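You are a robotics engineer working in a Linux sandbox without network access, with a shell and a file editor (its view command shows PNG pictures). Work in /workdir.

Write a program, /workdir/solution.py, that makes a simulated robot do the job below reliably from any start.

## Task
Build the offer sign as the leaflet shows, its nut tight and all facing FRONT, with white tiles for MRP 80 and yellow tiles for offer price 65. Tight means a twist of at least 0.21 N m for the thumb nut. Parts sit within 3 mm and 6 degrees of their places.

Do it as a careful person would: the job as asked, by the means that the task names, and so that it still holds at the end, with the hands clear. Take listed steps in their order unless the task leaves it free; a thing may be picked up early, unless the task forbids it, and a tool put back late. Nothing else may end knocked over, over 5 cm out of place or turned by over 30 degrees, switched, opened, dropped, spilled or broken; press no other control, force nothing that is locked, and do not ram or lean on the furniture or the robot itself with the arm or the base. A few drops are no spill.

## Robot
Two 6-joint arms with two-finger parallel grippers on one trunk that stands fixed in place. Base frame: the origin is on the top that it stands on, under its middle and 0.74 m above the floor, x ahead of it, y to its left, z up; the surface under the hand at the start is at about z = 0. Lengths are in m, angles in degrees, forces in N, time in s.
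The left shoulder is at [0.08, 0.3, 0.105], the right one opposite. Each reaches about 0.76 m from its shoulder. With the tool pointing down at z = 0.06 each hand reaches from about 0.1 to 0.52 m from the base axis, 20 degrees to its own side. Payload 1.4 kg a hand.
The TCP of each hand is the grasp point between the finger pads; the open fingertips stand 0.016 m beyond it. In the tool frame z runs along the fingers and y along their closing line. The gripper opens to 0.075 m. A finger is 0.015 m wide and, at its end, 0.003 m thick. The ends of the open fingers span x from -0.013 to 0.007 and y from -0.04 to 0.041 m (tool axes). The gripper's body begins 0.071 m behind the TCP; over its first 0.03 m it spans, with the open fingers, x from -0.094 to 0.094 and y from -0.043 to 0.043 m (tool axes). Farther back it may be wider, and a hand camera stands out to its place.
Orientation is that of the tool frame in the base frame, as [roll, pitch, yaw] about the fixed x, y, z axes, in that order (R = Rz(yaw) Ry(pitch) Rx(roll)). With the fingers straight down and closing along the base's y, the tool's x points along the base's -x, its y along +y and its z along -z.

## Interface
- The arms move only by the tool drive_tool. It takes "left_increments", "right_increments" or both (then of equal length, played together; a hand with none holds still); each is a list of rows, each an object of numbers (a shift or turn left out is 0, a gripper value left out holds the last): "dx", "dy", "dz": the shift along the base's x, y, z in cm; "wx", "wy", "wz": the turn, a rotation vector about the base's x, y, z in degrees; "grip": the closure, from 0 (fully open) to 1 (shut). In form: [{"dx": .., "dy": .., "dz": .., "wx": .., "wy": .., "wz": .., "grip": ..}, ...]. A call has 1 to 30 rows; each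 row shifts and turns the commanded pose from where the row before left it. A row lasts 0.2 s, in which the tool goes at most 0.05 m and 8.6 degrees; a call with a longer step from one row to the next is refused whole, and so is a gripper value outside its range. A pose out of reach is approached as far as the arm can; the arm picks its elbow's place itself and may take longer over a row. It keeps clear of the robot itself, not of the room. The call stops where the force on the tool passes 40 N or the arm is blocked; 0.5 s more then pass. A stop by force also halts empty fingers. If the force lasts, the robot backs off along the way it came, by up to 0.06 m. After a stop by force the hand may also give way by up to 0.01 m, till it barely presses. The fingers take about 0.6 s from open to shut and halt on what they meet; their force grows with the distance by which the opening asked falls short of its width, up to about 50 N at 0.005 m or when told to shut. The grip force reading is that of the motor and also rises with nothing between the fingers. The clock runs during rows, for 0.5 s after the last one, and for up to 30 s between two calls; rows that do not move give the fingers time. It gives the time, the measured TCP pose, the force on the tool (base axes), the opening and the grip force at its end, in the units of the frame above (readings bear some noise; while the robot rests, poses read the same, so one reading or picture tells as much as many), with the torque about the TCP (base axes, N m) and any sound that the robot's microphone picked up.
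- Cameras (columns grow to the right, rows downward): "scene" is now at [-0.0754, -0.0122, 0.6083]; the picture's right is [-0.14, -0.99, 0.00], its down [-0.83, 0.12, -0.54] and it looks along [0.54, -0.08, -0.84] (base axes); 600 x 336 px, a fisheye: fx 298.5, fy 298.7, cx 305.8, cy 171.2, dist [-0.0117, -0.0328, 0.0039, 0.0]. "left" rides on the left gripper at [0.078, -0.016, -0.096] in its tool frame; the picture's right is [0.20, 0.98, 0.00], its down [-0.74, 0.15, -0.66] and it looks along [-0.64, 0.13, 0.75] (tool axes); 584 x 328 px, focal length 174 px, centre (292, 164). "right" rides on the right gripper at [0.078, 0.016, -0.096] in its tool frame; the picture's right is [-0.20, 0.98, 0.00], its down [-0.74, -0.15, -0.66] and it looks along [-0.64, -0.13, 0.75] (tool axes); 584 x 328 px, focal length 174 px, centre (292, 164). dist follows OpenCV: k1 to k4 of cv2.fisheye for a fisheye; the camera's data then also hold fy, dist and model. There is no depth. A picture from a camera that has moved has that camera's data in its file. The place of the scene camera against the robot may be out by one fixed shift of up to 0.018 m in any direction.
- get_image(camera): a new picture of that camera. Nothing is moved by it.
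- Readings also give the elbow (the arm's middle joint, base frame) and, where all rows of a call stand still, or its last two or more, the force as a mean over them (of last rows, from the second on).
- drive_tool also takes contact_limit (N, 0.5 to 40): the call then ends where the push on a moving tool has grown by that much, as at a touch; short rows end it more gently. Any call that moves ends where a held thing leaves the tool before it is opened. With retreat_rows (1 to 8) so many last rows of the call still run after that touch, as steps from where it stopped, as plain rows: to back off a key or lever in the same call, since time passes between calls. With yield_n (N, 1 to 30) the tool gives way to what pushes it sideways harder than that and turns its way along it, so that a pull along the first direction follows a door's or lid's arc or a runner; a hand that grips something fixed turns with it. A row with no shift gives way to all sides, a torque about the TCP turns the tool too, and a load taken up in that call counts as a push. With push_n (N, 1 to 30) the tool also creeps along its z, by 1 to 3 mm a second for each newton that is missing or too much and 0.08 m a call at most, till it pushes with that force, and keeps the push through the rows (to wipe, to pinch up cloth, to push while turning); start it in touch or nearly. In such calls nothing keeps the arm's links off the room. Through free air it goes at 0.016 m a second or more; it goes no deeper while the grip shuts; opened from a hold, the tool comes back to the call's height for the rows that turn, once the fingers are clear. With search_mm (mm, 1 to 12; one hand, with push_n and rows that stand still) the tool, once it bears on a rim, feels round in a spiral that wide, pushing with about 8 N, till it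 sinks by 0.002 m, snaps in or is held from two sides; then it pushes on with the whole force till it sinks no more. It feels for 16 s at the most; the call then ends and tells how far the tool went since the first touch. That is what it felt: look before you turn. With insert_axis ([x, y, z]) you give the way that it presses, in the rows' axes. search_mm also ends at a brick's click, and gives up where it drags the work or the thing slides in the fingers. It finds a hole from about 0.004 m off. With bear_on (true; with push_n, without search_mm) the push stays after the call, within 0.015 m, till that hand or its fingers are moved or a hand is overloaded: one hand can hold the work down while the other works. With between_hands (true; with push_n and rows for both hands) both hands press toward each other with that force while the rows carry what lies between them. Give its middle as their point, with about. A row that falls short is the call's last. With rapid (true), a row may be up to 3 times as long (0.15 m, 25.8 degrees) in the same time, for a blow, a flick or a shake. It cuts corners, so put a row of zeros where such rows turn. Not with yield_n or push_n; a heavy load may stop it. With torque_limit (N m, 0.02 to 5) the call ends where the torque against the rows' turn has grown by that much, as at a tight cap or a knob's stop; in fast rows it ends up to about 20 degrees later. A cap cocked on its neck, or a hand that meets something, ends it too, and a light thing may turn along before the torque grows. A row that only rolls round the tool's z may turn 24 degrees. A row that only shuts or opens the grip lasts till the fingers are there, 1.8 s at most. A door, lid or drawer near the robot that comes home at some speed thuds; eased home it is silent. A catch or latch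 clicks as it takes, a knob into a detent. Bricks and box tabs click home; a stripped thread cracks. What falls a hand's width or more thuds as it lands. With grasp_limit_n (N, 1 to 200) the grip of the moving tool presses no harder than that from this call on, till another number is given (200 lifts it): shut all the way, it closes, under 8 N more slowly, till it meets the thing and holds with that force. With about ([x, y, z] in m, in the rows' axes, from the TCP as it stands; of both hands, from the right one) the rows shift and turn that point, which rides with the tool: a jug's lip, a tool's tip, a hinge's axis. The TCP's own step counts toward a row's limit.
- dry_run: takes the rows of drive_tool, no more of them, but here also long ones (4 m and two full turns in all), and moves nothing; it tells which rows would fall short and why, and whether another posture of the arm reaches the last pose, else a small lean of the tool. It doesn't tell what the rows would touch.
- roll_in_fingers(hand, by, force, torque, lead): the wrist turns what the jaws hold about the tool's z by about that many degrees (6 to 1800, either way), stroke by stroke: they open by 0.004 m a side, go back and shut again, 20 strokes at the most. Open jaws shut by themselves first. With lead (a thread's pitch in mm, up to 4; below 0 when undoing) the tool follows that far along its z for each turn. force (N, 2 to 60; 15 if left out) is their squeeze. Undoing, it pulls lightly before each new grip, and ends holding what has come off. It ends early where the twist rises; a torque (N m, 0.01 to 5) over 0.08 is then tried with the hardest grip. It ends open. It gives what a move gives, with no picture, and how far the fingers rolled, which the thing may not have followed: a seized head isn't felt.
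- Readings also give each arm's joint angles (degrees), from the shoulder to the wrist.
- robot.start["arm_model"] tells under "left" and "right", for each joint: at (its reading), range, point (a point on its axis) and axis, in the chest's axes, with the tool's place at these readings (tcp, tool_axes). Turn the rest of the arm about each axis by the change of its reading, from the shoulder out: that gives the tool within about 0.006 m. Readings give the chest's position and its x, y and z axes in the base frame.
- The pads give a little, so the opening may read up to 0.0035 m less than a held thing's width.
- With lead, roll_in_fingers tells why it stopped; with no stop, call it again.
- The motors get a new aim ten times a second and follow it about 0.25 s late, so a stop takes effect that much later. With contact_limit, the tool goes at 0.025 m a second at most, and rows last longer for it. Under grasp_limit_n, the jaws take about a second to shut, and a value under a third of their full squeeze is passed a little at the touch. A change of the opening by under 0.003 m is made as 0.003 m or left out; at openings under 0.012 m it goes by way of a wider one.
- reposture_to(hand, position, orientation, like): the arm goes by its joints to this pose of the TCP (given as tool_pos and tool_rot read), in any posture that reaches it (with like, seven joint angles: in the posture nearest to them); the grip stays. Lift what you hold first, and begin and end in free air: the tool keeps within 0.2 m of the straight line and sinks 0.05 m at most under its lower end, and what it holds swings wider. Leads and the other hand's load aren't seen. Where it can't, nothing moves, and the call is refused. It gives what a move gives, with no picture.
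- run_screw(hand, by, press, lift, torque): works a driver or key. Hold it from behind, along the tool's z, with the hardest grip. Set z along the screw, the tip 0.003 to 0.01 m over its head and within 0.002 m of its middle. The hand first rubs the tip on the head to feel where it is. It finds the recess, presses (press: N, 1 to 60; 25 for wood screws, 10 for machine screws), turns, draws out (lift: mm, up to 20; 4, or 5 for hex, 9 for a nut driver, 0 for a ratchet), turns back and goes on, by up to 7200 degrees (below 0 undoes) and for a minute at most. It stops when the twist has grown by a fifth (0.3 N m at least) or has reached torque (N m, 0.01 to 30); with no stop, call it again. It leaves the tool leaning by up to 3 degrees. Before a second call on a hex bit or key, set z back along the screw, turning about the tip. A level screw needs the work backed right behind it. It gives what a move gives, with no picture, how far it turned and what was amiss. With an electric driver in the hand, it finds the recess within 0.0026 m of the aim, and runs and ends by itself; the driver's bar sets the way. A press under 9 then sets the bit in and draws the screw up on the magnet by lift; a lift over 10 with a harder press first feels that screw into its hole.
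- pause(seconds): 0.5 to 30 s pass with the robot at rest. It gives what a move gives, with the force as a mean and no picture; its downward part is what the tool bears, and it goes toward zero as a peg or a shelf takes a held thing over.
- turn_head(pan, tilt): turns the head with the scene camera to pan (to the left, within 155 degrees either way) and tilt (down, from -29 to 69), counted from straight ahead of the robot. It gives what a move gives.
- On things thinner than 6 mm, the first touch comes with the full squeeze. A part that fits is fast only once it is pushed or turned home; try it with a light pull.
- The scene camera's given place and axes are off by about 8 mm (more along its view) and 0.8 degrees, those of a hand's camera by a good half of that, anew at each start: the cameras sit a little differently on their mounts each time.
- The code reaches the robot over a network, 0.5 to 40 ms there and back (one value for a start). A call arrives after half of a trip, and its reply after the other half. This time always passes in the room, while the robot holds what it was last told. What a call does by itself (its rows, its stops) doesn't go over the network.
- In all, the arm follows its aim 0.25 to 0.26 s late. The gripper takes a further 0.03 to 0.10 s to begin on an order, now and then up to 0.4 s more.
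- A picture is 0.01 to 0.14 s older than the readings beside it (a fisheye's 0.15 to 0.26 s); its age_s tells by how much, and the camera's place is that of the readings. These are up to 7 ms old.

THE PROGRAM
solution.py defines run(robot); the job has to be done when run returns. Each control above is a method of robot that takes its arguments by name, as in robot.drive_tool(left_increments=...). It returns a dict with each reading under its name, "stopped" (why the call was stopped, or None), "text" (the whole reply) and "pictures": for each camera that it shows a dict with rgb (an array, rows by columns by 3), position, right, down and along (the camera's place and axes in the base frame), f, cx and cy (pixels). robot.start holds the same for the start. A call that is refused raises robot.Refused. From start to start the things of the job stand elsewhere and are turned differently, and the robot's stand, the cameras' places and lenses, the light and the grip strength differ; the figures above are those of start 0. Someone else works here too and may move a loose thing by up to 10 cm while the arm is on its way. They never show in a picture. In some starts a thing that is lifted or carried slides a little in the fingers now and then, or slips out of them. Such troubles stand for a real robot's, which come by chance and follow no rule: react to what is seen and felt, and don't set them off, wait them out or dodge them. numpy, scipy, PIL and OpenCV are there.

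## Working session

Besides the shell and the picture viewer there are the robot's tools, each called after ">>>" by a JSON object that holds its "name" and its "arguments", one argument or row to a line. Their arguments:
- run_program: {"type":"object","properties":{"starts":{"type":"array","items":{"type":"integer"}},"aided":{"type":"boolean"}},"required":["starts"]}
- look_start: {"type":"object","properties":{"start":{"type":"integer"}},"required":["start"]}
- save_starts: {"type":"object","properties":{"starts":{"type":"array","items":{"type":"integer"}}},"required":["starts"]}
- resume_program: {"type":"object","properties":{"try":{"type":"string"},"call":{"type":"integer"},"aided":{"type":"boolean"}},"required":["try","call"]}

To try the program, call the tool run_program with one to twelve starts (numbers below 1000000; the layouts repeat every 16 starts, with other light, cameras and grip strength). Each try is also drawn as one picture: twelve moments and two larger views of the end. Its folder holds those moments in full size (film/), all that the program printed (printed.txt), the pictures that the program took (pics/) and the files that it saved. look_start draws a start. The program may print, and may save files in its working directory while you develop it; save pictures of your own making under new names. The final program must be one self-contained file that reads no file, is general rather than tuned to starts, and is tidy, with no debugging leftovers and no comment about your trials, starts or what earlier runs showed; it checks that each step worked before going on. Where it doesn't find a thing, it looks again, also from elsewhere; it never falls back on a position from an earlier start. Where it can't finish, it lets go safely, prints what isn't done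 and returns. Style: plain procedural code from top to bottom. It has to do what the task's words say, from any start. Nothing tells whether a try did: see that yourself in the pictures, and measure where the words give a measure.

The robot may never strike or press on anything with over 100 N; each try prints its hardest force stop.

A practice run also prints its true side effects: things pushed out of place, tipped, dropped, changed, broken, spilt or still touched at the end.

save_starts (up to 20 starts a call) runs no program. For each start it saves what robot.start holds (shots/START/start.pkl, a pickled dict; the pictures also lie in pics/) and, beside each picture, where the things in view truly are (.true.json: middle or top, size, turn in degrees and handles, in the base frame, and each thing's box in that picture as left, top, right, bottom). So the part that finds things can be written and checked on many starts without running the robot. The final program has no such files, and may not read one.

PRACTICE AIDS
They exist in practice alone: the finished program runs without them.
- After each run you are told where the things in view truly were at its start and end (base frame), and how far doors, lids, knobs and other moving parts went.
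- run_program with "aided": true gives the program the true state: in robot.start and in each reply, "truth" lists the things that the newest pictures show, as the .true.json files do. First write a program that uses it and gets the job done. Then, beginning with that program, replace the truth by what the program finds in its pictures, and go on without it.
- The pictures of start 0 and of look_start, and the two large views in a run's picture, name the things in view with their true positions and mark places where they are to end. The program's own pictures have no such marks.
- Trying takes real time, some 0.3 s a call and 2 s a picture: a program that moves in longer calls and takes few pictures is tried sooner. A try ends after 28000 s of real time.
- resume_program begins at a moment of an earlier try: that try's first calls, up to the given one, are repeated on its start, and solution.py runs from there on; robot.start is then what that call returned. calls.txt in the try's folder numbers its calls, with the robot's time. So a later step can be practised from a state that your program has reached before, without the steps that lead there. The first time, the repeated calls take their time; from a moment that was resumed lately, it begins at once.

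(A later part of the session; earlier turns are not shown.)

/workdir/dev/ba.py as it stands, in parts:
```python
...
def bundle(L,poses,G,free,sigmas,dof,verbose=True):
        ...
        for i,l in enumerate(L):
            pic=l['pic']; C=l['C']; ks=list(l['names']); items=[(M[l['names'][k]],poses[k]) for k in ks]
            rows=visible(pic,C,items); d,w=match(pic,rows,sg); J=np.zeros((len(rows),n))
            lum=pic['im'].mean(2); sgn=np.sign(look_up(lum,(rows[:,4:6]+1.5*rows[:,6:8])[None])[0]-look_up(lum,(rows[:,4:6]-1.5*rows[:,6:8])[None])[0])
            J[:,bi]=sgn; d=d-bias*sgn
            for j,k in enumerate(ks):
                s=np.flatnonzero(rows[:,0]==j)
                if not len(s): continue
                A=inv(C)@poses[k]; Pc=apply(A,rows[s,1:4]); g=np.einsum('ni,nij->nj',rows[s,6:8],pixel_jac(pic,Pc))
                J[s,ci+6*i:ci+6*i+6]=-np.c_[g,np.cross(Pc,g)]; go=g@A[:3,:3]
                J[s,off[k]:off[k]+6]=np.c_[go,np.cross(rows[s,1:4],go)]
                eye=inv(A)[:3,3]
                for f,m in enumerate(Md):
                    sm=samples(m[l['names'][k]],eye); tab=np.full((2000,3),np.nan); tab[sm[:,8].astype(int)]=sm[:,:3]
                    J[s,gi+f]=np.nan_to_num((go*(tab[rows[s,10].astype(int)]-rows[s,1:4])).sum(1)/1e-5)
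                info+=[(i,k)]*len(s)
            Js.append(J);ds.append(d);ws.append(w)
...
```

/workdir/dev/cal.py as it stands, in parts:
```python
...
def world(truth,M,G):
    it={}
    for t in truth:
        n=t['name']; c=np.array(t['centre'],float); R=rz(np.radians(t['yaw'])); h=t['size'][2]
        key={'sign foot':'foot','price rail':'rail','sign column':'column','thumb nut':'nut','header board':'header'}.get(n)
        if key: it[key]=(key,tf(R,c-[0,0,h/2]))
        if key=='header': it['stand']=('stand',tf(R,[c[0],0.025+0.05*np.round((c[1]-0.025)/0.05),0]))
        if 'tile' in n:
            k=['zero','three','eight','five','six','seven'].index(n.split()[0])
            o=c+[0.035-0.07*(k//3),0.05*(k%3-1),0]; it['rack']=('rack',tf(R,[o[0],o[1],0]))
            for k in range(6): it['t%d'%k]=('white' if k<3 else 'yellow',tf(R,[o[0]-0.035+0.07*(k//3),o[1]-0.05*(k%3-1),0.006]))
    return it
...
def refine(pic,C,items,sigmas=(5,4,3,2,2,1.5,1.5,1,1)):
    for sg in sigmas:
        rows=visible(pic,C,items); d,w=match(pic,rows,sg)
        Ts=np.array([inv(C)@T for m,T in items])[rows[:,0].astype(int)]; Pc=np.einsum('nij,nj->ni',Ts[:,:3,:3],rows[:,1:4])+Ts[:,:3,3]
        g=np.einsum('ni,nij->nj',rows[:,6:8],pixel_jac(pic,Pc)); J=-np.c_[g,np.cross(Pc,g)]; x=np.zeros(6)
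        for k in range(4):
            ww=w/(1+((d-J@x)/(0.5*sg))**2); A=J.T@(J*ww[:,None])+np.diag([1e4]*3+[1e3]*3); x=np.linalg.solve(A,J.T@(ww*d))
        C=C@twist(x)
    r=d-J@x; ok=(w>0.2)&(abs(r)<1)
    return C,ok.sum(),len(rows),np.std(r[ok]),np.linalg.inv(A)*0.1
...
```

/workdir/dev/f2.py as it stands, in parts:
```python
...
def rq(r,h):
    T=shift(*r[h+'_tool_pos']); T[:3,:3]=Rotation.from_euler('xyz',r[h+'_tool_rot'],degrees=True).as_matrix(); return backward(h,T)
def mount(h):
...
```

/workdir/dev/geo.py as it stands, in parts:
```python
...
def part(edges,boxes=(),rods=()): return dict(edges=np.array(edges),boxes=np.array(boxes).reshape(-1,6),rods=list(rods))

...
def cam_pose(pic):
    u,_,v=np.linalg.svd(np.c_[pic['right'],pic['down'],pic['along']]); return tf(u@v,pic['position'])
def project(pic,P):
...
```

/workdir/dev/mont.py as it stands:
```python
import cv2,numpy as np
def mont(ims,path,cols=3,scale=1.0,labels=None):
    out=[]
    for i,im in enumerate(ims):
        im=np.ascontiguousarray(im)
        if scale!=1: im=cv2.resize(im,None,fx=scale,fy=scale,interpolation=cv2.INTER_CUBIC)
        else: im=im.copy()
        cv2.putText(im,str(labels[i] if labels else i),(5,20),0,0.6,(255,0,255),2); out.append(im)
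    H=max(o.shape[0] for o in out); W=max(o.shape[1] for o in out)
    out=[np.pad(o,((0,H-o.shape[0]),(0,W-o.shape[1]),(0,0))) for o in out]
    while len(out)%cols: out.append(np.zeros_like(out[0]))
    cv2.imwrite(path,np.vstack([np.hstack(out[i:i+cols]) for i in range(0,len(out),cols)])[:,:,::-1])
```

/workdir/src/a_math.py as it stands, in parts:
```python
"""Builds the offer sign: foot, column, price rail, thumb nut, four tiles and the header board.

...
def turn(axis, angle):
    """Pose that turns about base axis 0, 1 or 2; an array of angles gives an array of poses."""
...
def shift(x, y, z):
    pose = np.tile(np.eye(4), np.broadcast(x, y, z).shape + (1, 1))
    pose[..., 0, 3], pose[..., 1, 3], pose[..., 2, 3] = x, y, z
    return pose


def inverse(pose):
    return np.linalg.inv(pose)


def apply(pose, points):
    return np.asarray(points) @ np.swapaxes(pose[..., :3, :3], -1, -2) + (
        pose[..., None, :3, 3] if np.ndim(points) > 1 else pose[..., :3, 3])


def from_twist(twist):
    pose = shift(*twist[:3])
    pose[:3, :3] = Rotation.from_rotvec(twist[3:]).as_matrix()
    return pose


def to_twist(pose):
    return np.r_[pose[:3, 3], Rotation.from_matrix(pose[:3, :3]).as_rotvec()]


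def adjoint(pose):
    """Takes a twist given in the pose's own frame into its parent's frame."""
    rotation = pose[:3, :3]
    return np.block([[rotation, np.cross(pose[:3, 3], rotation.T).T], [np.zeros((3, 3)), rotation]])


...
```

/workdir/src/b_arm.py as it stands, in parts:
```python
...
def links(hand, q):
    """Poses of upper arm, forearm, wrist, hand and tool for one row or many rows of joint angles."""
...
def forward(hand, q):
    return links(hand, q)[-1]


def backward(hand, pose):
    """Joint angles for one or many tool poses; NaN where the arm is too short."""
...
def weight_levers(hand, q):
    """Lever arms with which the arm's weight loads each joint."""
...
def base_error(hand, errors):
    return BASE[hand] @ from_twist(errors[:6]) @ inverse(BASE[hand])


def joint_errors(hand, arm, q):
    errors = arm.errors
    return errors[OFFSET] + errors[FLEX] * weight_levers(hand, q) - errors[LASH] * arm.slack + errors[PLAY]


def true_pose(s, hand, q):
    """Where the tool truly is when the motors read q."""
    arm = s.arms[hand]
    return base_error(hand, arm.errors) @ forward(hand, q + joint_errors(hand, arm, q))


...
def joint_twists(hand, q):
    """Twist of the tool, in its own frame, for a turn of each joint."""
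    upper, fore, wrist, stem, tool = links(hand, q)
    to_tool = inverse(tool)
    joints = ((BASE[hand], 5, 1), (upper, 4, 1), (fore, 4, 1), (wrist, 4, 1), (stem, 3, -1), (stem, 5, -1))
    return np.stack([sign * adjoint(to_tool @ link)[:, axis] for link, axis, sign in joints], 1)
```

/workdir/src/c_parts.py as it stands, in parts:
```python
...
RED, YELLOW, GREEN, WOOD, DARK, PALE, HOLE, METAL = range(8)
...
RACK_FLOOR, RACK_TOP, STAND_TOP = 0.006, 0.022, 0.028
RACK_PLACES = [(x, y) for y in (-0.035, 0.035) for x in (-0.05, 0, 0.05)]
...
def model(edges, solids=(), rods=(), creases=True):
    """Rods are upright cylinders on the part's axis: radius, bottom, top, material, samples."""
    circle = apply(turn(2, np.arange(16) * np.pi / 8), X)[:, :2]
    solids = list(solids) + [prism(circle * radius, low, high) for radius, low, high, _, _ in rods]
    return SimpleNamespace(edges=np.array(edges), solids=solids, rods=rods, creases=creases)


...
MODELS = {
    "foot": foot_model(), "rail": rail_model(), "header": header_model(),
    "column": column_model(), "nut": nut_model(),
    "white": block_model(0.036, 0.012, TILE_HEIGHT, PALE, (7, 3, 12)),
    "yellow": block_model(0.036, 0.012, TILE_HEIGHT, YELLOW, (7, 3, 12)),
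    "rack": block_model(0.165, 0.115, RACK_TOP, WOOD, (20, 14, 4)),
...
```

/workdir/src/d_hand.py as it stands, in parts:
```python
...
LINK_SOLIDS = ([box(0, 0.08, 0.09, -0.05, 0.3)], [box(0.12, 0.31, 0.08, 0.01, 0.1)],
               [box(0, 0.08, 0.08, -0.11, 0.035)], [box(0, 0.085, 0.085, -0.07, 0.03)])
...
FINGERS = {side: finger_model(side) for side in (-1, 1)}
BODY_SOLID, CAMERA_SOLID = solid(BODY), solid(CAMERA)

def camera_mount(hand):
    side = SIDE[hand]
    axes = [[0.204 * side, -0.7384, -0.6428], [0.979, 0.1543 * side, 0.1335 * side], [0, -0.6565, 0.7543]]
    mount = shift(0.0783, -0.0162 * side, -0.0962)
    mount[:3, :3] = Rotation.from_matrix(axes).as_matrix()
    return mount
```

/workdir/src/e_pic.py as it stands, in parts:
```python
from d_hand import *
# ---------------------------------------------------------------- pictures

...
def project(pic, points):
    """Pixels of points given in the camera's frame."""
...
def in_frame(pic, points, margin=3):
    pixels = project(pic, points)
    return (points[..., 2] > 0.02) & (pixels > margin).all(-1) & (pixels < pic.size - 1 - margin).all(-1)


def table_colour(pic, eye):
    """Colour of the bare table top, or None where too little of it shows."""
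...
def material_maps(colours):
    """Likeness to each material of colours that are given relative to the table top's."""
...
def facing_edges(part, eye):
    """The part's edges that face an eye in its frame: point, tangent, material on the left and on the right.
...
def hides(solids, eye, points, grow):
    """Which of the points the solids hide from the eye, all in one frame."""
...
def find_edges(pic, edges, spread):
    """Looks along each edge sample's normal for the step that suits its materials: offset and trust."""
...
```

```bash
cd /workdir/src; python - <<'E'
t=open('d_hand.py').read()
t=t[:t.index("\n\ndef camera_mount")]
open('d_hand.py','w').write(t)
E
cat > f_filter.py <<'E'
from e_pic import *
# ---------------------------------------------------------------- the estimate
# Each thing has a pose on a parent (the table, a hand or another thing) and six states: a twist in its own frame.

TILES = [f"tile {k}" for k in range(len(RACK_PLACES))]
PARTS = ["foot", "rail", "header", "rack", "stand", "nut", "column"] + TILES
CAMERAS = ["scene camera", "left camera", "right camera"]
STATES = 2 * len(ARM_SPREAD) + 6 * len(PARTS + CAMERAS)


def spread_of(x, y, z, roll, pitch, yaw):
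    """Standard deviations of a twist, from millimetres and degrees."""
    return np.array([x * MM, y * MM, z * MM, roll * DEG, pitch * DEG, yaw * DEG])


def read_pose(reading, hand):
    pose = shift(*reading[hand + "_tool_pos"])
    pose[:3, :3] = Rotation.from_euler("xyz", reading[hand + "_tool_rot"], degrees=True).as_matrix()
    return pose


def given_eye(picture):
    pose = shift(*picture["position"])
    pose[:3, :3] = Rotation.from_matrix(np.c_[picture["right"], picture["down"], picture["along"]]).as_matrix()
    return pose


def new_state(robot):
    s = SimpleNamespace(robot=robot, reading=robot.start, arms={}, things={}, cov=np.zeros((STATES, STATES)), table={})
    for k, hand in enumerate(HANDS):
        pose, at = read_pose(robot.start, hand), slice(k * len(ARM_SPREAD), (k + 1) * len(ARM_SPREAD))
        q = backward(hand, pose)
        s.arms[hand] = SimpleNamespace(at=at, errors=ARM_MEAN.copy(), q=q, aim=q, slack=np.zeros(6),
                                       width=robot.start[hand + "_width"])
        s.cov[at, at] = np.diag(ARM_SPREAD ** 2)
        mount = inverse(pose) @ given_eye(robot.start["pictures"][hand])
        enter(s, hand + " camera", hand, mount, spread_of(5, 5, 5, 0.45, 0.45, 0.45))
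    return s


def enter(s, name, parent, pose, spread, kind=None):
    """Puts a thing into the estimate and forgets what was known of it."""
    first = 2 * len(ARM_SPREAD) + 6 * (PARTS + CAMERAS).index(name)
    at = slice(first, first + 6)
    s.things[name] = SimpleNamespace(at=at, parent=parent, pose=pose, model=MODELS.get(kind or name), kind=kind or name)
    s.cov[at], s.cov[:, at] = 0, 0
    s.cov[at, at] = np.diag(spread ** 2)


def loosen(s, name, spread, about=(0, 0, 0)):
    """Allows for a small unseen move of a thing about a point of its own."""
    root = adjoint(shift(*about)) * spread
    s.cov[s.things[name].at, s.things[name].at] += root @ root.T


def pose_of(s, name):
    if name in HANDS:
        return true_pose(s, name, s.arms[name].q)
    return np.eye(4) if name == "table" else pose_of(s, s.things[name].parent) @ s.things[name].pose


def slope_of(s, name):
    """Twist of a hand or thing, in its own frame, for a change of each state."""
    slope = np.zeros((6, STATES))
    if name in HANDS:
        arm = s.arms[name]
        q = arm.q + joint_errors(name, arm, arm.q)
        twists = joint_twists(name, q)
        slope[:, arm.at] = np.hstack([adjoint(inverse(forward(name, q)) @ BASE[name]), twists,
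                                      twists * weight_levers(name, arm.q), -twists * arm.slack, twists])
    elif name != "table":
        thing = s.things[name]
        slope = adjoint(inverse(thing.pose)) @ slope_of(s, thing.parent)
        slope[:, thing.at] += np.eye(6)
    return slope


def relative(s, name, seen_from):
    """Pose of one thing in another's frame, and its slope."""
    pose = inverse(pose_of(s, seen_from)) @ pose_of(s, name)
    return pose, slope_of(s, name) - adjoint(inverse(pose)) @ slope_of(s, seen_from)


def hand_over(s, name, parent):
    """Lets a thing ride on another parent from now on, where it is."""
    thing = s.things[name]
    pose, slope = relative(s, name, parent)
    change = np.eye(STATES)
    change[thing.at] = slope
    s.cov = change @ s.cov @ change.T
    thing.pose, thing.parent = pose, parent


def nudge(s, change):
    for arm in s.arms.values():
        arm.errors = arm.errors + change[arm.at]
    for thing in s.things.values():
        thing.pose = thing.pose @ from_twist(change[thing.at])


def observe(s, name, seen_from, pose, weight, offset=np.eye(4)):
    """Takes in that a frame on the thing has this pose in another's frame, with the given information matrix."""
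    values, vectors = np.linalg.eigh(weight)
    root, total = (vectors * np.sqrt(np.maximum(values, 0))).T, np.zeros(STATES)
    for _ in range(2):
        now, slope = relative(s, name, seen_from)
        slope = root @ adjoint(inverse(offset)) @ slope
        gain = s.cov @ slope.T @ np.linalg.inv(slope @ s.cov @ slope.T + np.eye(6))
        change = gain @ (root @ to_twist(inverse(now @ offset) @ pose) + slope @ total) - total
        nudge(s, change)
        total += change
    s.cov -= gain @ slope @ s.cov
    s.cov = (s.cov + s.cov.T) / 2


def renew_play(s, hand, spread):
    """After a move, the joints' play is another one."""
    arm = s.arms[hand]
    at = slice(arm.at.start + PLAY.start, arm.at.stop)
    arm.errors[PLAY] = 0
    s.cov[at], s.cov[:, at] = 0, 0
    s.cov[at, at] = np.eye(6) * spread ** 2


def finger_offset(s, hand, side):
    return shift(0, side * s.arms[hand].width / 2, 0)


def hand_bodies(s, hand):
    """Name, pose and solids of each piece of an arm."""
    arm, tool = s.arms[hand], pose_of(s, hand)
    poses = base_error(hand, arm.errors) @ np.array(links(hand, arm.q + joint_errors(hand, arm, arm.q)))
    bodies = [(hand + " link", pose, solids) for pose, solids in zip(poses, LINK_SOLIDS)]
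    bodies += [(f"{hand} finger {side}", tool @ finger_offset(s, hand, side), FINGERS[side].solids) for side in FINGERS]
    return bodies + [(hand + " body", tool, [BODY_SOLID]), (hand + " camera", tool, [CAMERA_SOLID])]


def all_bodies(s):
    parts = [(name, pose_of(s, name), s.things[name].model.solids) for name in PARTS if name in s.things]
    return parts + hand_bodies(s, "left") + hand_bodies(s, "right")
E
cat > g_fit.py <<'E'
from f_filter import *
# ---------------------------------------------------------------- fitting the parts to a picture

PIXEL_NOISE = 0.5
FIT_SLACK = spread_of(0.12, 0.12, 0.12, 0.06, 0.06, 0.06)  # what one picture can't tell, however many edges it has


def prepare(s, camera, picture):
    """A picture with its lens data and material maps."""
    rgb = picture["rgb"].astype(np.float32)
    pic = SimpleNamespace(camera=camera + " camera", rgb=rgb, size=np.array(rgb.shape[1::-1]), slopes={},
                          focal=np.array([picture["f"], picture.get("fy", picture["f"])]),
                          centre=np.array([picture["cx"], picture["cy"]]) - 0.5,
                          dist=np.r_[picture["dist"][::-1], 1] if picture.get("model") == "fisheye" else None)
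    colour = table_colour(pic, pose_of(s, pic.camera))
    if colour is not None:
        s.table[camera] = colour
    pic.table = s.table.get(camera, np.full(3, np.percentile(rgb, 70))).astype(np.float32)
    pic.maps = material_maps(cv2.GaussianBlur(rgb, (0, 0), 0.6) / pic.table)
    return pic


def unhidden(pic, bodies, name, eye, points):
    """Which points, given in the camera's frame, lie in the picture with nothing before them."""
    keep = in_frame(pic, points)
    for other, pose, solids in bodies:
        if other != pic.camera and keep.any():
            local = inverse(pose) @ eye
            grow = -0.4 * MM if other == name else 0.8 * MM
            keep[keep] = ~hides(solids, local[:3, 3], apply(local, points[keep]), grow)
    return keep


def visible_rows(pic, bodies, name, part, eye, view):
    """The edges of a part that show when it has the pose `view` in the camera's frame."""
    rows = facing_edges(part, inverse(view)[:3, 3])
    bodies = [body for body in bodies if body[0] != name] + [(name, eye @ view, part.solids)]
    rows = rows[unhidden(pic, bodies, name, eye, apply(view, rows[:, :3]))]
    sight = rows[:, :3] - inverse(view)[:3, 3]
    return rows[np.linalg.norm(np.cross(sight, rows[:, 3:6]), axis=1) > 0.3 * np.linalg.norm(sight, axis=1)]


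def edge_image(pic, rows, view):
    """Pixels and normals of the edge samples, and how the pixels move with a twist of the part."""
    pixel = project(pic, apply(view, rows[:, :3]))
    moves = np.stack([project(pic, apply(view, rows[:, :3] + 1e-6 * axis)) - pixel for axis in np.eye(3)], -1) / 1e-6
    tangent = np.einsum("nij,nj->ni", moves, rows[:, 3:6])
    normal = tangent[:, ::-1] * [-1, 1] / np.linalg.norm(tangent, axis=1, keepdims=True)
    motion = np.concatenate([moves, np.cross(rows[:, None, :3], moves)], -1)
    left, right = rows[:, 6].astype(int), rows[:, 7].astype(int)
    return SimpleNamespace(pixel=pixel, normal=normal, motion=motion, slope=np.einsum("ni,nij->nj", normal, motion),
                           left=left, right=right, border=(left < HOLE) & (left != right) & (right != HOLE))


def material_slopes(pic, blur):
    if blur not in pic.slopes:
        maps = cv2.GaussianBlur(pic.maps[..., :HOLE], (0, 0), blur)
        pic.slopes[blur] = np.stack(np.gradient(maps, axis=(1, 0)), -1) * blur * 2.5
    return pic.slopes[blur]


def rough_twist(pic, edges, cov):
    """Random search, within the covariance, for the twist that lays the outline on its material's border."""
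    values, vectors = np.linalg.eigh(cov)
    root, use = vectors * np.sqrt(np.maximum(values, 0)), edges.border
    motion, random = edges.motion[use] @ root, np.random.default_rng(0)
    best, scale, reach = np.zeros(6), 1.0, np.sqrt((motion ** 2).sum() / use.sum())
    while reach * scale > 1:
        tries = best + scale * np.vstack([np.zeros(6), random.normal(size=(1500, 6))])
        pixels = np.rint(edges.pixel[use] + np.einsum("nij,kj->kni", motion, tries)).astype(int)
        columns, rows = np.moveaxis(np.clip(pixels, 0, pic.size - 1), -1, 0)
        slopes = material_slopes(pic, int(np.clip(0.6 * reach * scale + 0.5, 1, 4)))[rows, columns, edges.left[use]]
        score = -np.minimum((slopes * edges.normal[use]).sum(-1), 0.2).mean(1)
        best, scale = tries[np.argmax(score - 0.008 * (tries ** 2).sum(1))], 0.4 * scale
    return root @ best


def fit_part(pic, bodies, name, part, eye, view, cov):
    """Fits a part's edges, starting from its expected pose in the camera's frame; None if too little shows."""
    rows = visible_rows(pic, bodies, name, part, eye, view)
    edges = edge_image(pic, rows, view)
    if edges.border.sum() < 10:
        return None
    prior = np.linalg.inv(cov + np.diag(FIT_SLACK ** 2))
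    twist, widest = rough_twist(pic, edges, cov), 3.0
    for step in range(6):
        fitted = view @ from_twist(twist)
        if step in (0, 3):
            rows = visible_rows(pic, bodies, name, part, eye, fitted)
            if len(rows) < 10:
                return None
        edges = edge_image(pic, rows, fitted)
        spread = np.clip(np.sqrt(np.einsum("ni,ij,nj->n", edges.slope, cov, edges.slope)), 0.9, max(widest, 0.9))
        offset, trust = find_edges(pic, edges, spread)
        change = np.zeros(6)
        for _ in range(3):
            weights = trust / (1 + ((offset - edges.slope @ change) / (0.6 * spread)) ** 2) ** 2 / PIXEL_NOISE ** 2
            weight = edges.slope.T @ (edges.slope * weights[:, None])
            pull = edges.slope.T @ (weights * offset)
            change = np.linalg.solve(weight + prior, pull - prior @ twist)
        twist, widest = twist + change, 0.7 * widest
    found = (trust > 0.2) & (np.abs(offset - edges.slope @ change) < 1)
    inside = np.rint(np.clip(edges.pixel - 2 * edges.normal, 0, pic.size - 1)).astype(int)[edges.border]
    measured = np.linalg.solve(weight + 1e-3 * prior, pull + 1e-3 * prior @ change)
    return SimpleNamespace(
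        view=fitted @ from_twist(change), measured=fitted @ from_twist(measured), edges=edges, found=found,
        weight=weight @ np.linalg.inv(np.eye(6) + np.diag(FIT_SLACK ** 2) @ weight),
        share=found[edges.border].sum() / max(edges.border.sum(), 10), surprise=twist @ prior @ twist,
        filled=pic.maps[inside[:, 1], inside[:, 0], edges.left[edges.border]].sum() / max(len(inside), 1))


def fits_well(fit):
    return fit is not None and fit.share > 0.45 and fit.surprise < 45


def fit_into_estimate(s, pic, name, label, part, offset=np.eye(4)):
    """Fits a part that rides on `name` and, if it fits, takes it into the estimate."""
    view, slope = relative(s, name, pic.camera)
    slope = adjoint(inverse(offset)) @ slope
    fit = fit_part(pic, all_bodies(s), label, part, pose_of(s, pic.camera), view @ offset, slope @ s.cov @ slope.T)
    if fits_well(fit):
        weight = (fit.weight + fit.weight.T) / 2
        if name in HANDS:
            weight = weight @ np.linalg.inv(np.eye(6) + np.diag(spread_of(0.4, 0.25, 0.6, 0.3, 0.3, 0.3) ** 2) @ weight)
        observe(s, name, pic.camera, fit.measured, weight, offset)
    return fit


def fit_fingers(s, pic, hand):
    """The open fingers in the hand's own picture tell how the camera sits on it."""
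    for side, finger in FINGERS.items():
        fit_into_estimate(s, pic, hand, f"{hand} finger {side}", finger, finger_offset(s, hand, side))


def fit_picture(s, pic, names=PARTS):
    """Takes all parts that show into the estimate; gives the fit of each, None where it doesn't show."""
    fits = {}
    for again in (False, True):
        for name in names:
            if name in s.things and not (again and (fits[name] is None or fits_well(fits[name]))):
                fits[name] = fit_into_estimate(s, pic, name, name, s.things[name].model)
    return fits
E
cd ../dev; cat > util.py <<'E'
import sys,pickle,time; sys.path.insert(0,'/workdir/src')
from mont import mont
import numpy as np, cv2
np.set_printoptions(precision=2,suppress=True,linewidth=200)
from g_fit import *
TN={'sign foot':'foot','price rail':'rail','sign column':'column','thumb nut':'nut','header board':'header'}
for k,n in enumerate(['zero','three','eight','five','six','seven']): TN[n+' tile']='tile %d'%k
def truth_poses(truth):
    out={}
    for t in truth or []:
        if t['name'] in TN:
            c=t['centre']; out[TN[t['name']]]=shift(c[0],c[1],c[2]-t['size'][2]/2)@turn(2,t['yaw']*DEG)
    return out
def overlay(pic,fits,scale=2):
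    im=cv2.resize(pic.rgb.astype(np.uint8),None,fx=scale,fy=scale,interpolation=cv2.INTER_CUBIC)
    for n,f in fits.items():
        if f is None: continue
        ok=fits_well(f)
        for p,g in zip(f.edges.pixel,f.found):
            p=(p+0.5)*scale-0.5
            cv2.circle(im,(int(p[0]*16),int(p[1]*16)),16,((0,255,255) if g else (0,0,255)) if ok else ((255,160,0) if g else (255,0,255)),-1,cv2.LINE_AA,4)
    return im
def err(s,name,T):
    d=to_twist(inverse(T)@pose_of(s,name)); return np.r_[(pose_of(s,name)[:3,3]-T[:3,3])*1e3,d[3:]/DEG]
def fitline(fits): return ' '.join(f"{n.replace('tile ','t')}:{f.share:.2f}/{f.surprise:.0f}/{f.filled:.1f}{'' if fits_well(f) else '!'}" for n,f in fits.items() if f is not None)
E
cat > t1.py <<'E'
from util import *
import json
st,run=(8,'005_start8') if sys.argv[1]=='8' else (12,'006_start12')
L=pickle.load(open(f'../runs/{run}/log.pkl','rb'))
start=pickle.load(open(f'../shots/{st}/start.pkl','rb'))
s=new_state(SimpleNamespace(start=start))
TP={}
for l in L[::-1] if 0 else L: 
    for k,v in truth_poses(l['truth']).items(): TP[k]=v
rng=np.random.default_rng(0)
for n in('foot','rail','nut','column'): enter(s,n,'table',TP[n]@shift(*rng.normal(size=2)*.005,0)@turn(2,rng.normal()*.02),spread_of(8,8,.1,.05,.05,2 if n in('foot','rail') else 0))
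h=TP['header']; enter(s,'stand','table',shift(h[0,3],round((h[1,3]-.025)/.05)*.05+.025,0),spread_of(8,8,.1,.05,.05,1))
enter(s,'header','stand',shift(0,0,.006),spread_of(.7,.7,.2,2.5,.1,.3))
enter(s,'rack','table',shift(h[0,3]-.06,pose_of(s,'stand')[1,3]-.465,0)@turn(2,-90*DEG),spread_of(8,8,.1,.05,.05,1))
for k,(x,y) in enumerate(RACK_PLACES): enter(s,TILES[k],'rack',shift(x,y,RACK_FLOOR),spread_of(.4,.4,.2,1,.3,.7),'white' if k<3 else 'yellow')
ims=[]
for i,l in enumerate(L):
    r=l['r']
    for hand in HANDS:
        arm=s.arms[hand]; q=backward(hand,read_pose(r,hand)); d=q-arm.q
        if np.abs(d).max()>1e-3: renew_play(s,hand,0.06*DEG); arm.slack=np.clip(arm.slack+d/(0.2*DEG),-1,1)
        arm.q=q; arm.width=r[hand+'_width']
    if l['cam']=='scene': enter(s,'scene camera','table',given_eye(l['pic']),spread_of(10,10,14,.8,.8,.8))
    t0=time.time(); pic=prepare(s,l['cam'],l['pic'])
    if l['cam']!='scene' and s.arms[l['cam']].width>0.03: fit_fingers(s,pic,l['cam'])
    fits=fit_picture(s,pic); print(i,l['cam'],f'{time.time()-t0:.2f}',fitline(fits)); ims.append(overlay(pic,fits))
for n in TP: print(n,err(s,n,TP[n]))
for hand in HANDS: print(hand,s.arms[hand].errors[:3]*1e3,s.arms[hand].errors[3:24]/DEG,s.things[hand+' camera'].pose[:3,3]*1e3)
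mont([ims[int(k)] for k in sys.argv[2:]],'../v/a.png',cols=2,scale=0.8)
E
python t1.py 12 0 1 2 15
```

```text
0 scene 0.43 foot:0.75/2/0.8 rail:1.00/0/1.0 header:0.45/3/0.4 rack:0.98/0/1.0 stand:0.98/1/1.0 nut:1.00/1/1.0 column:0.82/1/1.0 t0:1.00/2/0.9 t1:0.96/0/1.0 t2:0.93/1/0.9 t3:0.93/0/0.9 t4:0.96/0/0.8 t5:0.93/0/1.0
1 left 0.25 foot:0.96/1/0.8 rail:1.00/0/1.0 header:0.78/2/0.5 stand:0.95/4/0.8 nut:1.00/0/0.9
2 left 0.30 foot:0.76/2/0.8 rail:0.97/1/1.0 header:0.64/0/0.5 rack:1.00/0/1.0 stand:1.00/1/0.9 nut:1.00/0/0.8 column:1.00/1/1.0 t0:1.00/1/0.9 t3:0.96/0/0.9 t4:0.89/0/0.9
3 left 0.34 rail:1.00/2/0.8 header:0.32/3/0.3! rack:0.96/2/0.9 stand:1.00/3/0.9 nut:0.97/0/0.9 column:1.00/0/1.0 t0:0.64/0/0.9 t1:0.55/0/0.9 t2:0.89/1/0.9 t3:0.61/0/0.8 t4:0.40/0/0.6! t5:0.58/0/0.6
4 left 0.22 foot:0.93/4/0.8 rail:1.00/2/1.0 rack:1.00/0/1.0 stand:1.00/0/1.0 column:1.00/0/1.0 t0:1.00/0/1.0 t3:0.86/0/1.0 t4:0.75/0/0.9
5 left 0.23 foot:0.91/1/0.9 rail:0.97/1/1.0 rack:1.00/0/1.0 stand:0.92/0/0.9 nut:1.00/0/0.9 column:1.00/0/1.0 t3:0.91/0/1.0
6 left 0.31 foot:0.88/1/1.0 header:0.07/0/0.1! rack:0.97/1/0.9 stand:0.70/0/0.7 nut:1.00/0/0.9 column:0.87/0/1.0 t0:0.74/0/0.8 t1:0.65/0/0.7 t2:0.84/0/0.9 t5:0.50/0/0.4
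7 left 0.34 foot:1.00/0/1.0 rail:1.00/0/1.0 header:0.00/0/0.0! rack:0.77/0/0.8 stand:1.00/0/0.9 nut:1.00/0/0.9 column:0.87/0/1.0 t0:0.86/0/0.8 t1:0.60/0/0.8 t2:0.84/0/0.9 t3:0.50/0/0.6 t4:0.55/0/0.7 t5:0.90/0/0.9
8 left 0.34 foot:0.97/1/1.0 rail:1.00/1/1.0 header:0.50/3/0.4 rack:1.00/0/1.0 stand:1.00/1/0.9 nut:1.00/0/0.9 column:0.91/0/1.0 t0:1.00/0/0.9 t1:0.90/0/0.9 t3:0.79/0/1.0 t4:0.65/0/1.0 t5:0.95/0/1.0
9 left 0.25 foot:0.94/0/1.0 rail:1.00/0/1.0 header:0.49/1/0.5 rack:0.88/0/0.8 stand:1.00/1/0.8 nut:1.00/0/0.9 column:0.87/0/1.0 t0:0.71/0/0.8 t1:0.55/0/0.8 t2:0.84/0/0.9
10 left 0.33 foot:1.00/0/1.0 rail:0.99/2/0.9 header:0.00/0/0.0! rack:0.89/0/0.9 stand:0.71/0/0.7 nut:1.00/0/1.0 column:1.00/0/1.0 t0:0.89/0/1.0 t1:0.85/0/1.0 t2:1.00/0/1.0 t3:0.68/0/0.8 t4:0.45/0/0.7! t5:0.90/0/0.7
11 left 0.26 foot:0.98/0/1.0 rail:1.00/1/1.0 header:0.00/0/0.0! rack:0.90/1/0.9 stand:1.00/2/0.9 nut:1.00/0/0.9 column:0.91/0/1.0 t0:0.79/0/0.9 t1:0.65/0/0.9 t2:0.85/0/1.0
12 left 0.30 foot:0.88/1/0.9 rail:1.00/1/1.0 header:0.16/0/0.1! rack:0.68/0/0.6 stand:0.91/0/0.5 nut:0.87/0/0.8 column:0.92/0/1.0 t0:0.64/0/0.9 t1:0.50/0/0.8
13 left 0.24 foot:0.96/1/0.9 rail:1.00/1/1.0 rack:0.95/0/0.9 stand:1.00/0/1.0 nut:1.00/0/1.0 column:1.00/0/1.0 t3:0.82/0/1.0
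14 left 0.34 rail:1.00/0/1.0 header:0.24/0/0.1! rack:0.94/0/0.9 stand:0.80/0/0.8 nut:1.00/0/1.0 column:1.00/0/1.0 t0:0.75/0/1.0 t1:0.70/0/1.0 t2:0.85/0/1.0 t3:0.61/0/0.8 t4:0.45/0/0.6! t5:0.70/0/0.7
15 right 0.42 foot:0.65/1/0.8 rail:1.00/1/1.0 header:0.87/1/0.6 rack:0.81/1/1.0 stand:0.97/5/1.0 nut:1.00/0/0.8 column:1.00/0/1.0 t0:0.96/0/0.8 t1:0.79/0/0.8 t2:0.86/0/0.8 t3:0.71/0/1.0 t4:1.00/0/0.9 t5:0.93/0/1.0
16 right 0.21 foot:0.81/1/0.8 header:0.77/1/0.6 stand:0.93/0/0.9 nut:1.00/0/0.9
17 right 0.22 rail:0.96/1/1.0 rack:0.73/1/0.7 column:1.00/0/1.0 t0:0.89/0/0.9 t1:0.87/0/1.0 t2:1.00/0/1.0 t3:0.82/0/0.9 t4:0.74/0/0.7 t5:0.81/0/0.8
18 right 0.16 rail:0.99/1/1.0 rack:0.87/0/0.8 column:1.00/0/1.0 t0:0.75/1/0.7 t1:0.67/0/0.7
19 right 0.31 foot:0.76/0/0.8 rail:1.00/1/1.0 header:0.84/0/0.6 rack:1.00/0/1.0 stand:0.95/0/0.9 nut:1.00/0/0.9 column:1.00/0/1.0 t3:0.96/0/1.0 t4:0.96/0/0.9 t5:1.00/0/1.0
20 right 0.23 rail:1.00/1/1.0 rack:0.80/0/0.7 column:1.00/0/1.0 t0:0.79/0/0.8 t3:0.68/0/0.8 t4:0.52/0/0.7 t5:0.85/0/0.7
21 right 0.22 foot:0.71/1/0.7 rail:1.00/0/1.0 header:0.74/4/0.6 stand:0.94/0/0.8 nut:1.00/1/0.8 column:1.00/0/1.0
22 right 0.36 foot:0.72/1/0.8 rail:1.00/1/1.0 header:0.88/1/0.6 rack:0.98/0/1.0 stand:1.00/0/0.9 nut:1.00/0/0.9 column:1.00/0/1.0 t0:1.00/0/0.9 t1:0.79/0/0.8 t2:1.00/0/0.9 t3:0.89/0/1.0 t4:0.96/0/0.9 t5:1.00/0/0.9
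23 right 0.22 foot:0.69/0/0.8 rail:1.00/0/1.0 header:0.66/0/0.5 stand:0.94/0/0.9 nut:1.00/0/0.9 column:1.00/0/1.0
24 right 0.32 foot:0.70/1/0.7 rail:1.00/1/1.0 header:0.97/3/0.7 rack:0.93/0/0.9 stand:0.97/5/0.9 nut:1.00/0/0.9 column:1.00/0/1.0 t0:0.97/0/0.8 t1:1.00/0/0.9 t2:0.89/0/0.8 t3:0.94/0/1.0 t4:0.89/0/1.0 t5:0.96/0/1.0
25 right 0.28 foot:0.72/1/0.7 rail:0.99/0/1.0 rack:0.93/0/0.9 stand:0.96/0/0.9 nut:1.00/0/0.9 column:1.00/0/1.0 t0:0.75/0/0.6 t1:0.79/0/0.7 t2:1.00/0/0.9 t3:0.96/0/0.9 t4:0.86/0/0.9 t5:0.91/0/1.0
26 right 0.27 foot:1.00/1/0.9 rail:1.00/1/1.0 rack:0.83/0/0.8 nut:1.00/0/0.8 column:1.00/0/1.0 t0:1.00/0/0.9 t1:1.00/0/0.9 t3:0.90/0/0.9 t4:0.92/0/0.9
27 right 0.24 foot:1.00/1/1.0 rail:1.00/4/1.0 header:0.36/0/0.1! rack:0.89/0/0.8 stand:1.00/0/1.0 nut:1.00/0/1.0 t3:0.61/0/0.8
28 right 0.21 foot:1.00/3/1.0 rail:1.00/2/1.0 rack:0.93/0/0.9 nut:1.00/0/0.8 column:1.00/0/1.0 t0:1.00/0/0.9
29 left 0.09 
30 left 0.09 
31 left 0.05 
32 left 0.04 
33 left 0.04 
34 right 0.09 
35 right 0.09 
36 right 0.04 
37 right 0.05 
38 right 0.05 
39 right 0.13 header:0.71/0/0.5 stand:0.84/1/0.7
40 right 0.13 header:0.70/0/0.5 stand:0.90/0/0.7
41 right 0.13 header:0.69/0/0.5 stand:0.86/0/0.7
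42 right 0.13 header:0.69/0/0.5 stand:0.87/0/0.7
foot [-0.45  0.79  0.05 -0.04  0.05  0.02]
column [-0.25  0.4   0.05  0.04  0.02  0.05]
rail [-0.53  0.01 -0.05  0.04  0.02  0.33]
tile 0 [-0.31  0.11 -0.08 -0.09  0.01  0.4 ]
tile 2 [-0.18  0.24 -0.06  0.05  0.17  0.34]
tile 3 [-0.29  0.43 -0.1   0.    0.18  0.03]
tile 4 [-0.36  0.37 -0.15 -0.13  0.18  0.43]
header [-0.85  5.37  0.37  4.97 -0.07 -0.09]
nut [ 0.04  0.65  0.05 -0.01 -0.01 -0.81]
tile 1 [-0.19  0.18 -0.1   0.02  0.06  0.35]
tile 5 [-0.3   0.17 -0.1  -0.05  0.13  0.4 ]
left [ 5.23 -1.62 -0.69] [-0.14 -0.72 -0.19 -0.77  0.03 -0.06  1.15 -3.5  -1.61  0.    0.66  1.08  3.18 10.95  1.24  0.16  0.04  0.01  0.    0.06  0.07] [ 69.58  -8.87 -92.04]
right [ 6.22 -1.17 -0.27] [-0.07 -1.23  0.09  0.34  0.45  0.29  0.9   1.1   2.16  0.    0.78  1.12  3.61  8.75  1.33  0.15  0.05  0.01  0.02  0.09  0.03] [ 77.5   12.86 -92.08]
```

```bash
cd /workdir/dev; python t1.py 12 0 3 7 12 | tail -14 | head -12 >/dev/null; python t1.py 8 | cut -c1-150 | awk 'NR<6 || NR>38'; python t1.py 12 0 3 7 12 >/dev/null
```

```text
0 scene 0.37 foot:0.82/4/0.8 rail:0.55/16/0.7 header:0.52/5/0.5 rack:0.96/3/1.0 stand:0.98/7/1.0 nut:1.00/4/0.9 column:1.00/2/1.0 t0:0.96/0/0.9 t1:0.8
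1 right 0.42 foot:0.68/0/0.8 rail:0.67/0/0.8 header:0.99/4/0.9 rack:0.96/2/1.0 stand:0.87/0/0.8 nut:0.74/0/0.7 column:0.00/0/0.3! t0:0.82/0/0.9 t1:0.7
2 right 0.32 foot:0.74/4/0.8 rail:0.96/0/0.9 header:0.84/2/0.7 rack:0.97/1/1.0 stand:0.91/1/0.8 nut:0.77/0/0.6 column:0.18/1/0.1! t0:0.69/0/0.9 t1:0.4
3 right 0.23 foot:0.92/3/0.9 rail:0.87/2/0.9 header:0.78/0/0.6 rack:0.95/0/1.0 stand:0.93/0/0.9 nut:0.81/0/0.7 t0:0.80/0/0.7
4 right 0.33 foot:0.93/1/0.9 rail:0.62/0/0.8 header:1.00/2/0.9 rack:0.97/0/1.0 stand:0.89/1/0.7 nut:0.77/0/0.6 t0:0.89/0/0.9 t1:0.75/1/0.8 t3:0.96/0/0
nut [ 0.68  2.74 -0.06  0.01  0.   -0.81]
tile 5 [ 2.46  2.18 -0.11 -0.08  0.13  0.72]
tile 1 [ 2.3   1.94  0.02  0.13 -0.03  0.4 ]
left [14.19 -5.05  0.09] [-0.07 -0.55 -0.04 -0.15  0.02  0.02  3.07 -3.14  2.91  0.    1.07  1.43  6.43  3.23  0.73  0.06  0.03  0.03  0.02  0.   -0.0
right [3.53 0.7  0.23] [-0.02 -1.05  0.06  0.23  0.16 -0.07  0.1   0.42  1.93  0.    0.93  1.16  4.34  9.    0.94  0.03 -0.01 -0.03 -0.01  0.03  0.03]Traceback (most recent call last):
  File "/workdir/dev/t1.py", line 29, in <module>
    mont([ims[int(k)] for k in sys.argv[2:]],'../v/a.png',cols=2,scale=0.8)
    ~~~~^^^^^^^^^^^^^^^^^^^^^^^^^^^^^^^^^^^^^^^^^^^^^^^^^^^^^^^^^^^^^^^^^^^
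  File "/workdir/dev/mont.py", line 9, in mont
    H=max(o.shape[0] for o in out); W=max(o.shape[1] for o in out)
ValueError: max() iterable argument is empty
```

View /workdir/v/a.png

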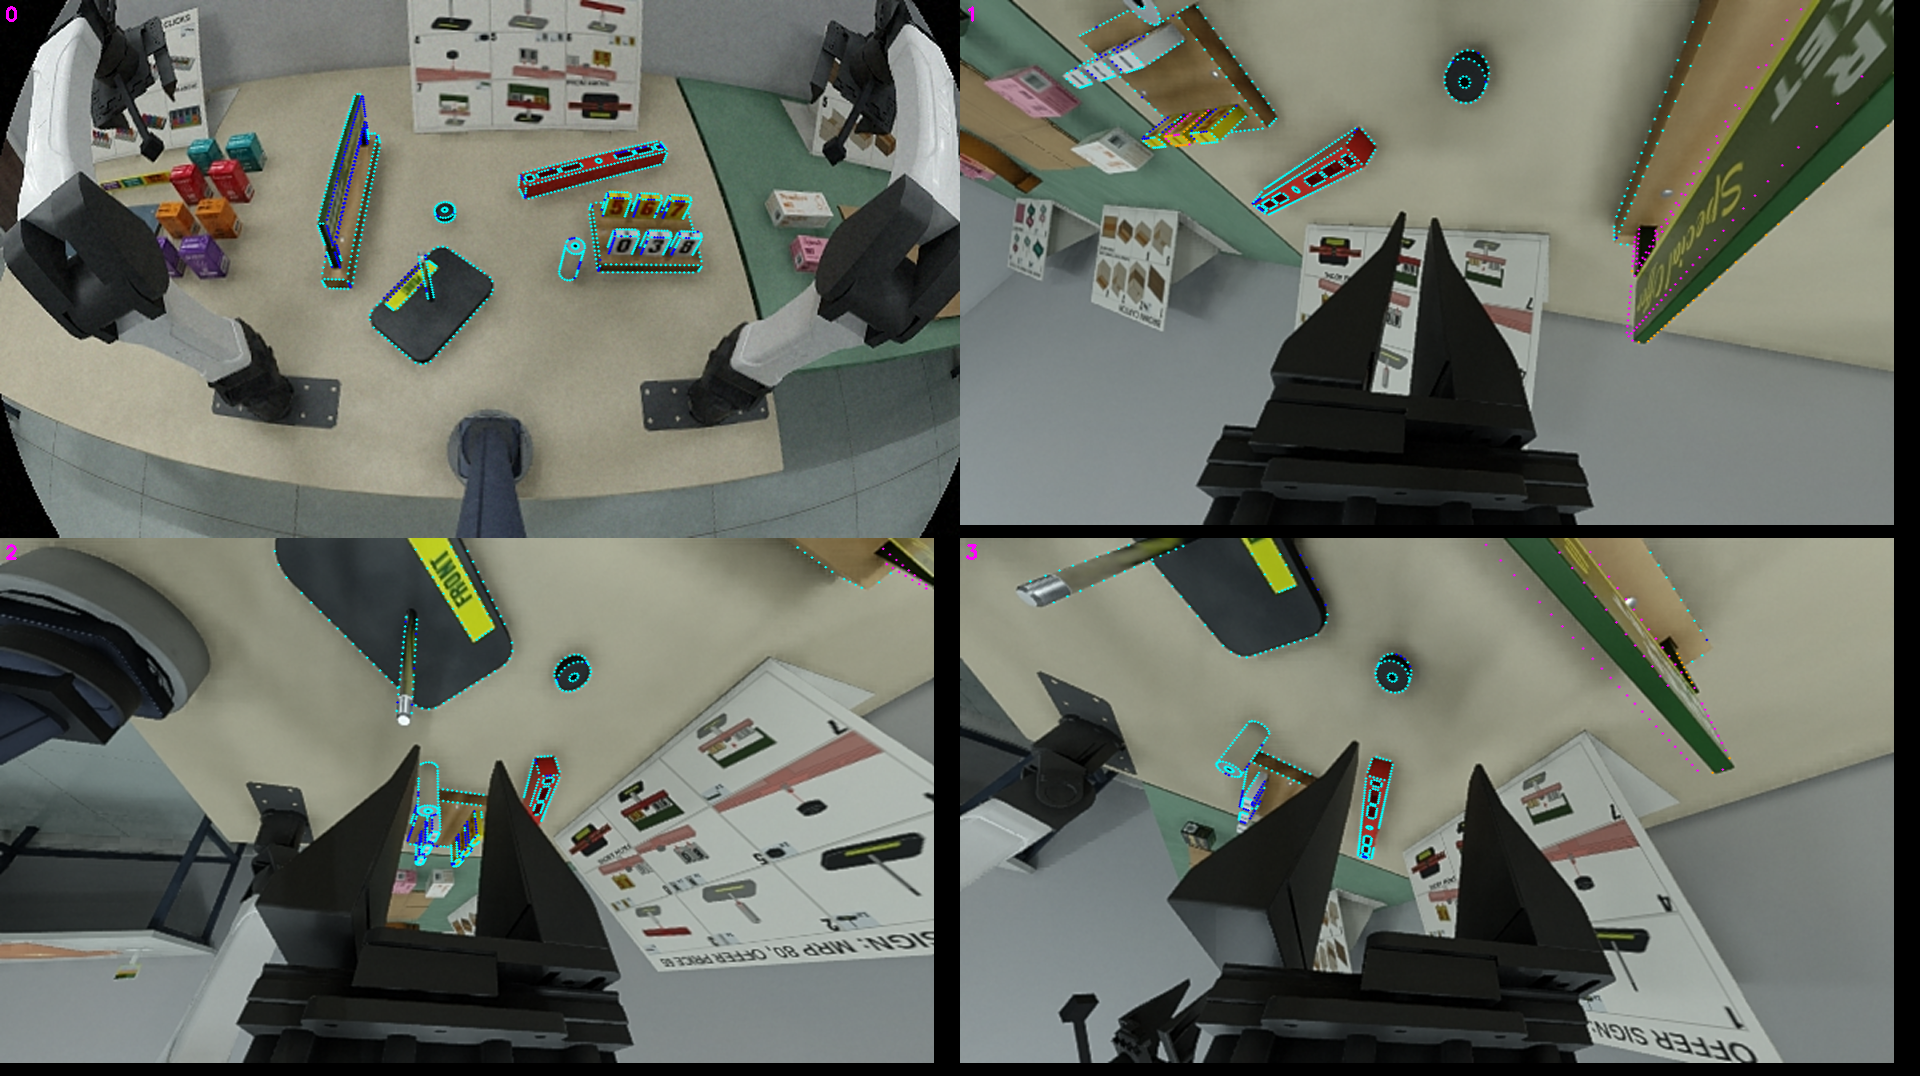

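```bash
cd /workdir/dev; cat > t2.py <<'E'
from util import *
ims=[]
for run,idx in(('006_start12',(3,16,24)),('005_start8',(1,4,20))):
    L=pickle.load(open(f'../runs/{run}/log.pkl','rb'))
    for i in idx:
        rgb=L[i]['pic']['rgb']; pic=SimpleNamespace(rgb=rgb.astype(np.float32),size=np.array([584,328]),focal=np.array([173.6]*2),centre=np.array([291.5,163.5]),dist=None)
        tc=table_colour(pic,given_eye(L[i]['pic'])); print(tc)
        m=material_maps(cv2.GaussianBlur(pic.rgb,(0,0),.6)/tc.astype(np.float32))
        ims+=[(255*(rgb/255.)**0.7).astype(np.uint8),(np.stack([m[...,YELLOW],m[...,GREEN],m[...,DARK]],-1)*255).astype(np.uint8)]
mont(ims,'../v/a.png',cols=4,scale=0.85)
E
python t2.py
```

```text
[146.  147.  128.5]
[156. 154. 136.]
[157. 156. 137.]
[152. 150. 130.]
[151. 149. 129.]
[157. 157. 137.]
```

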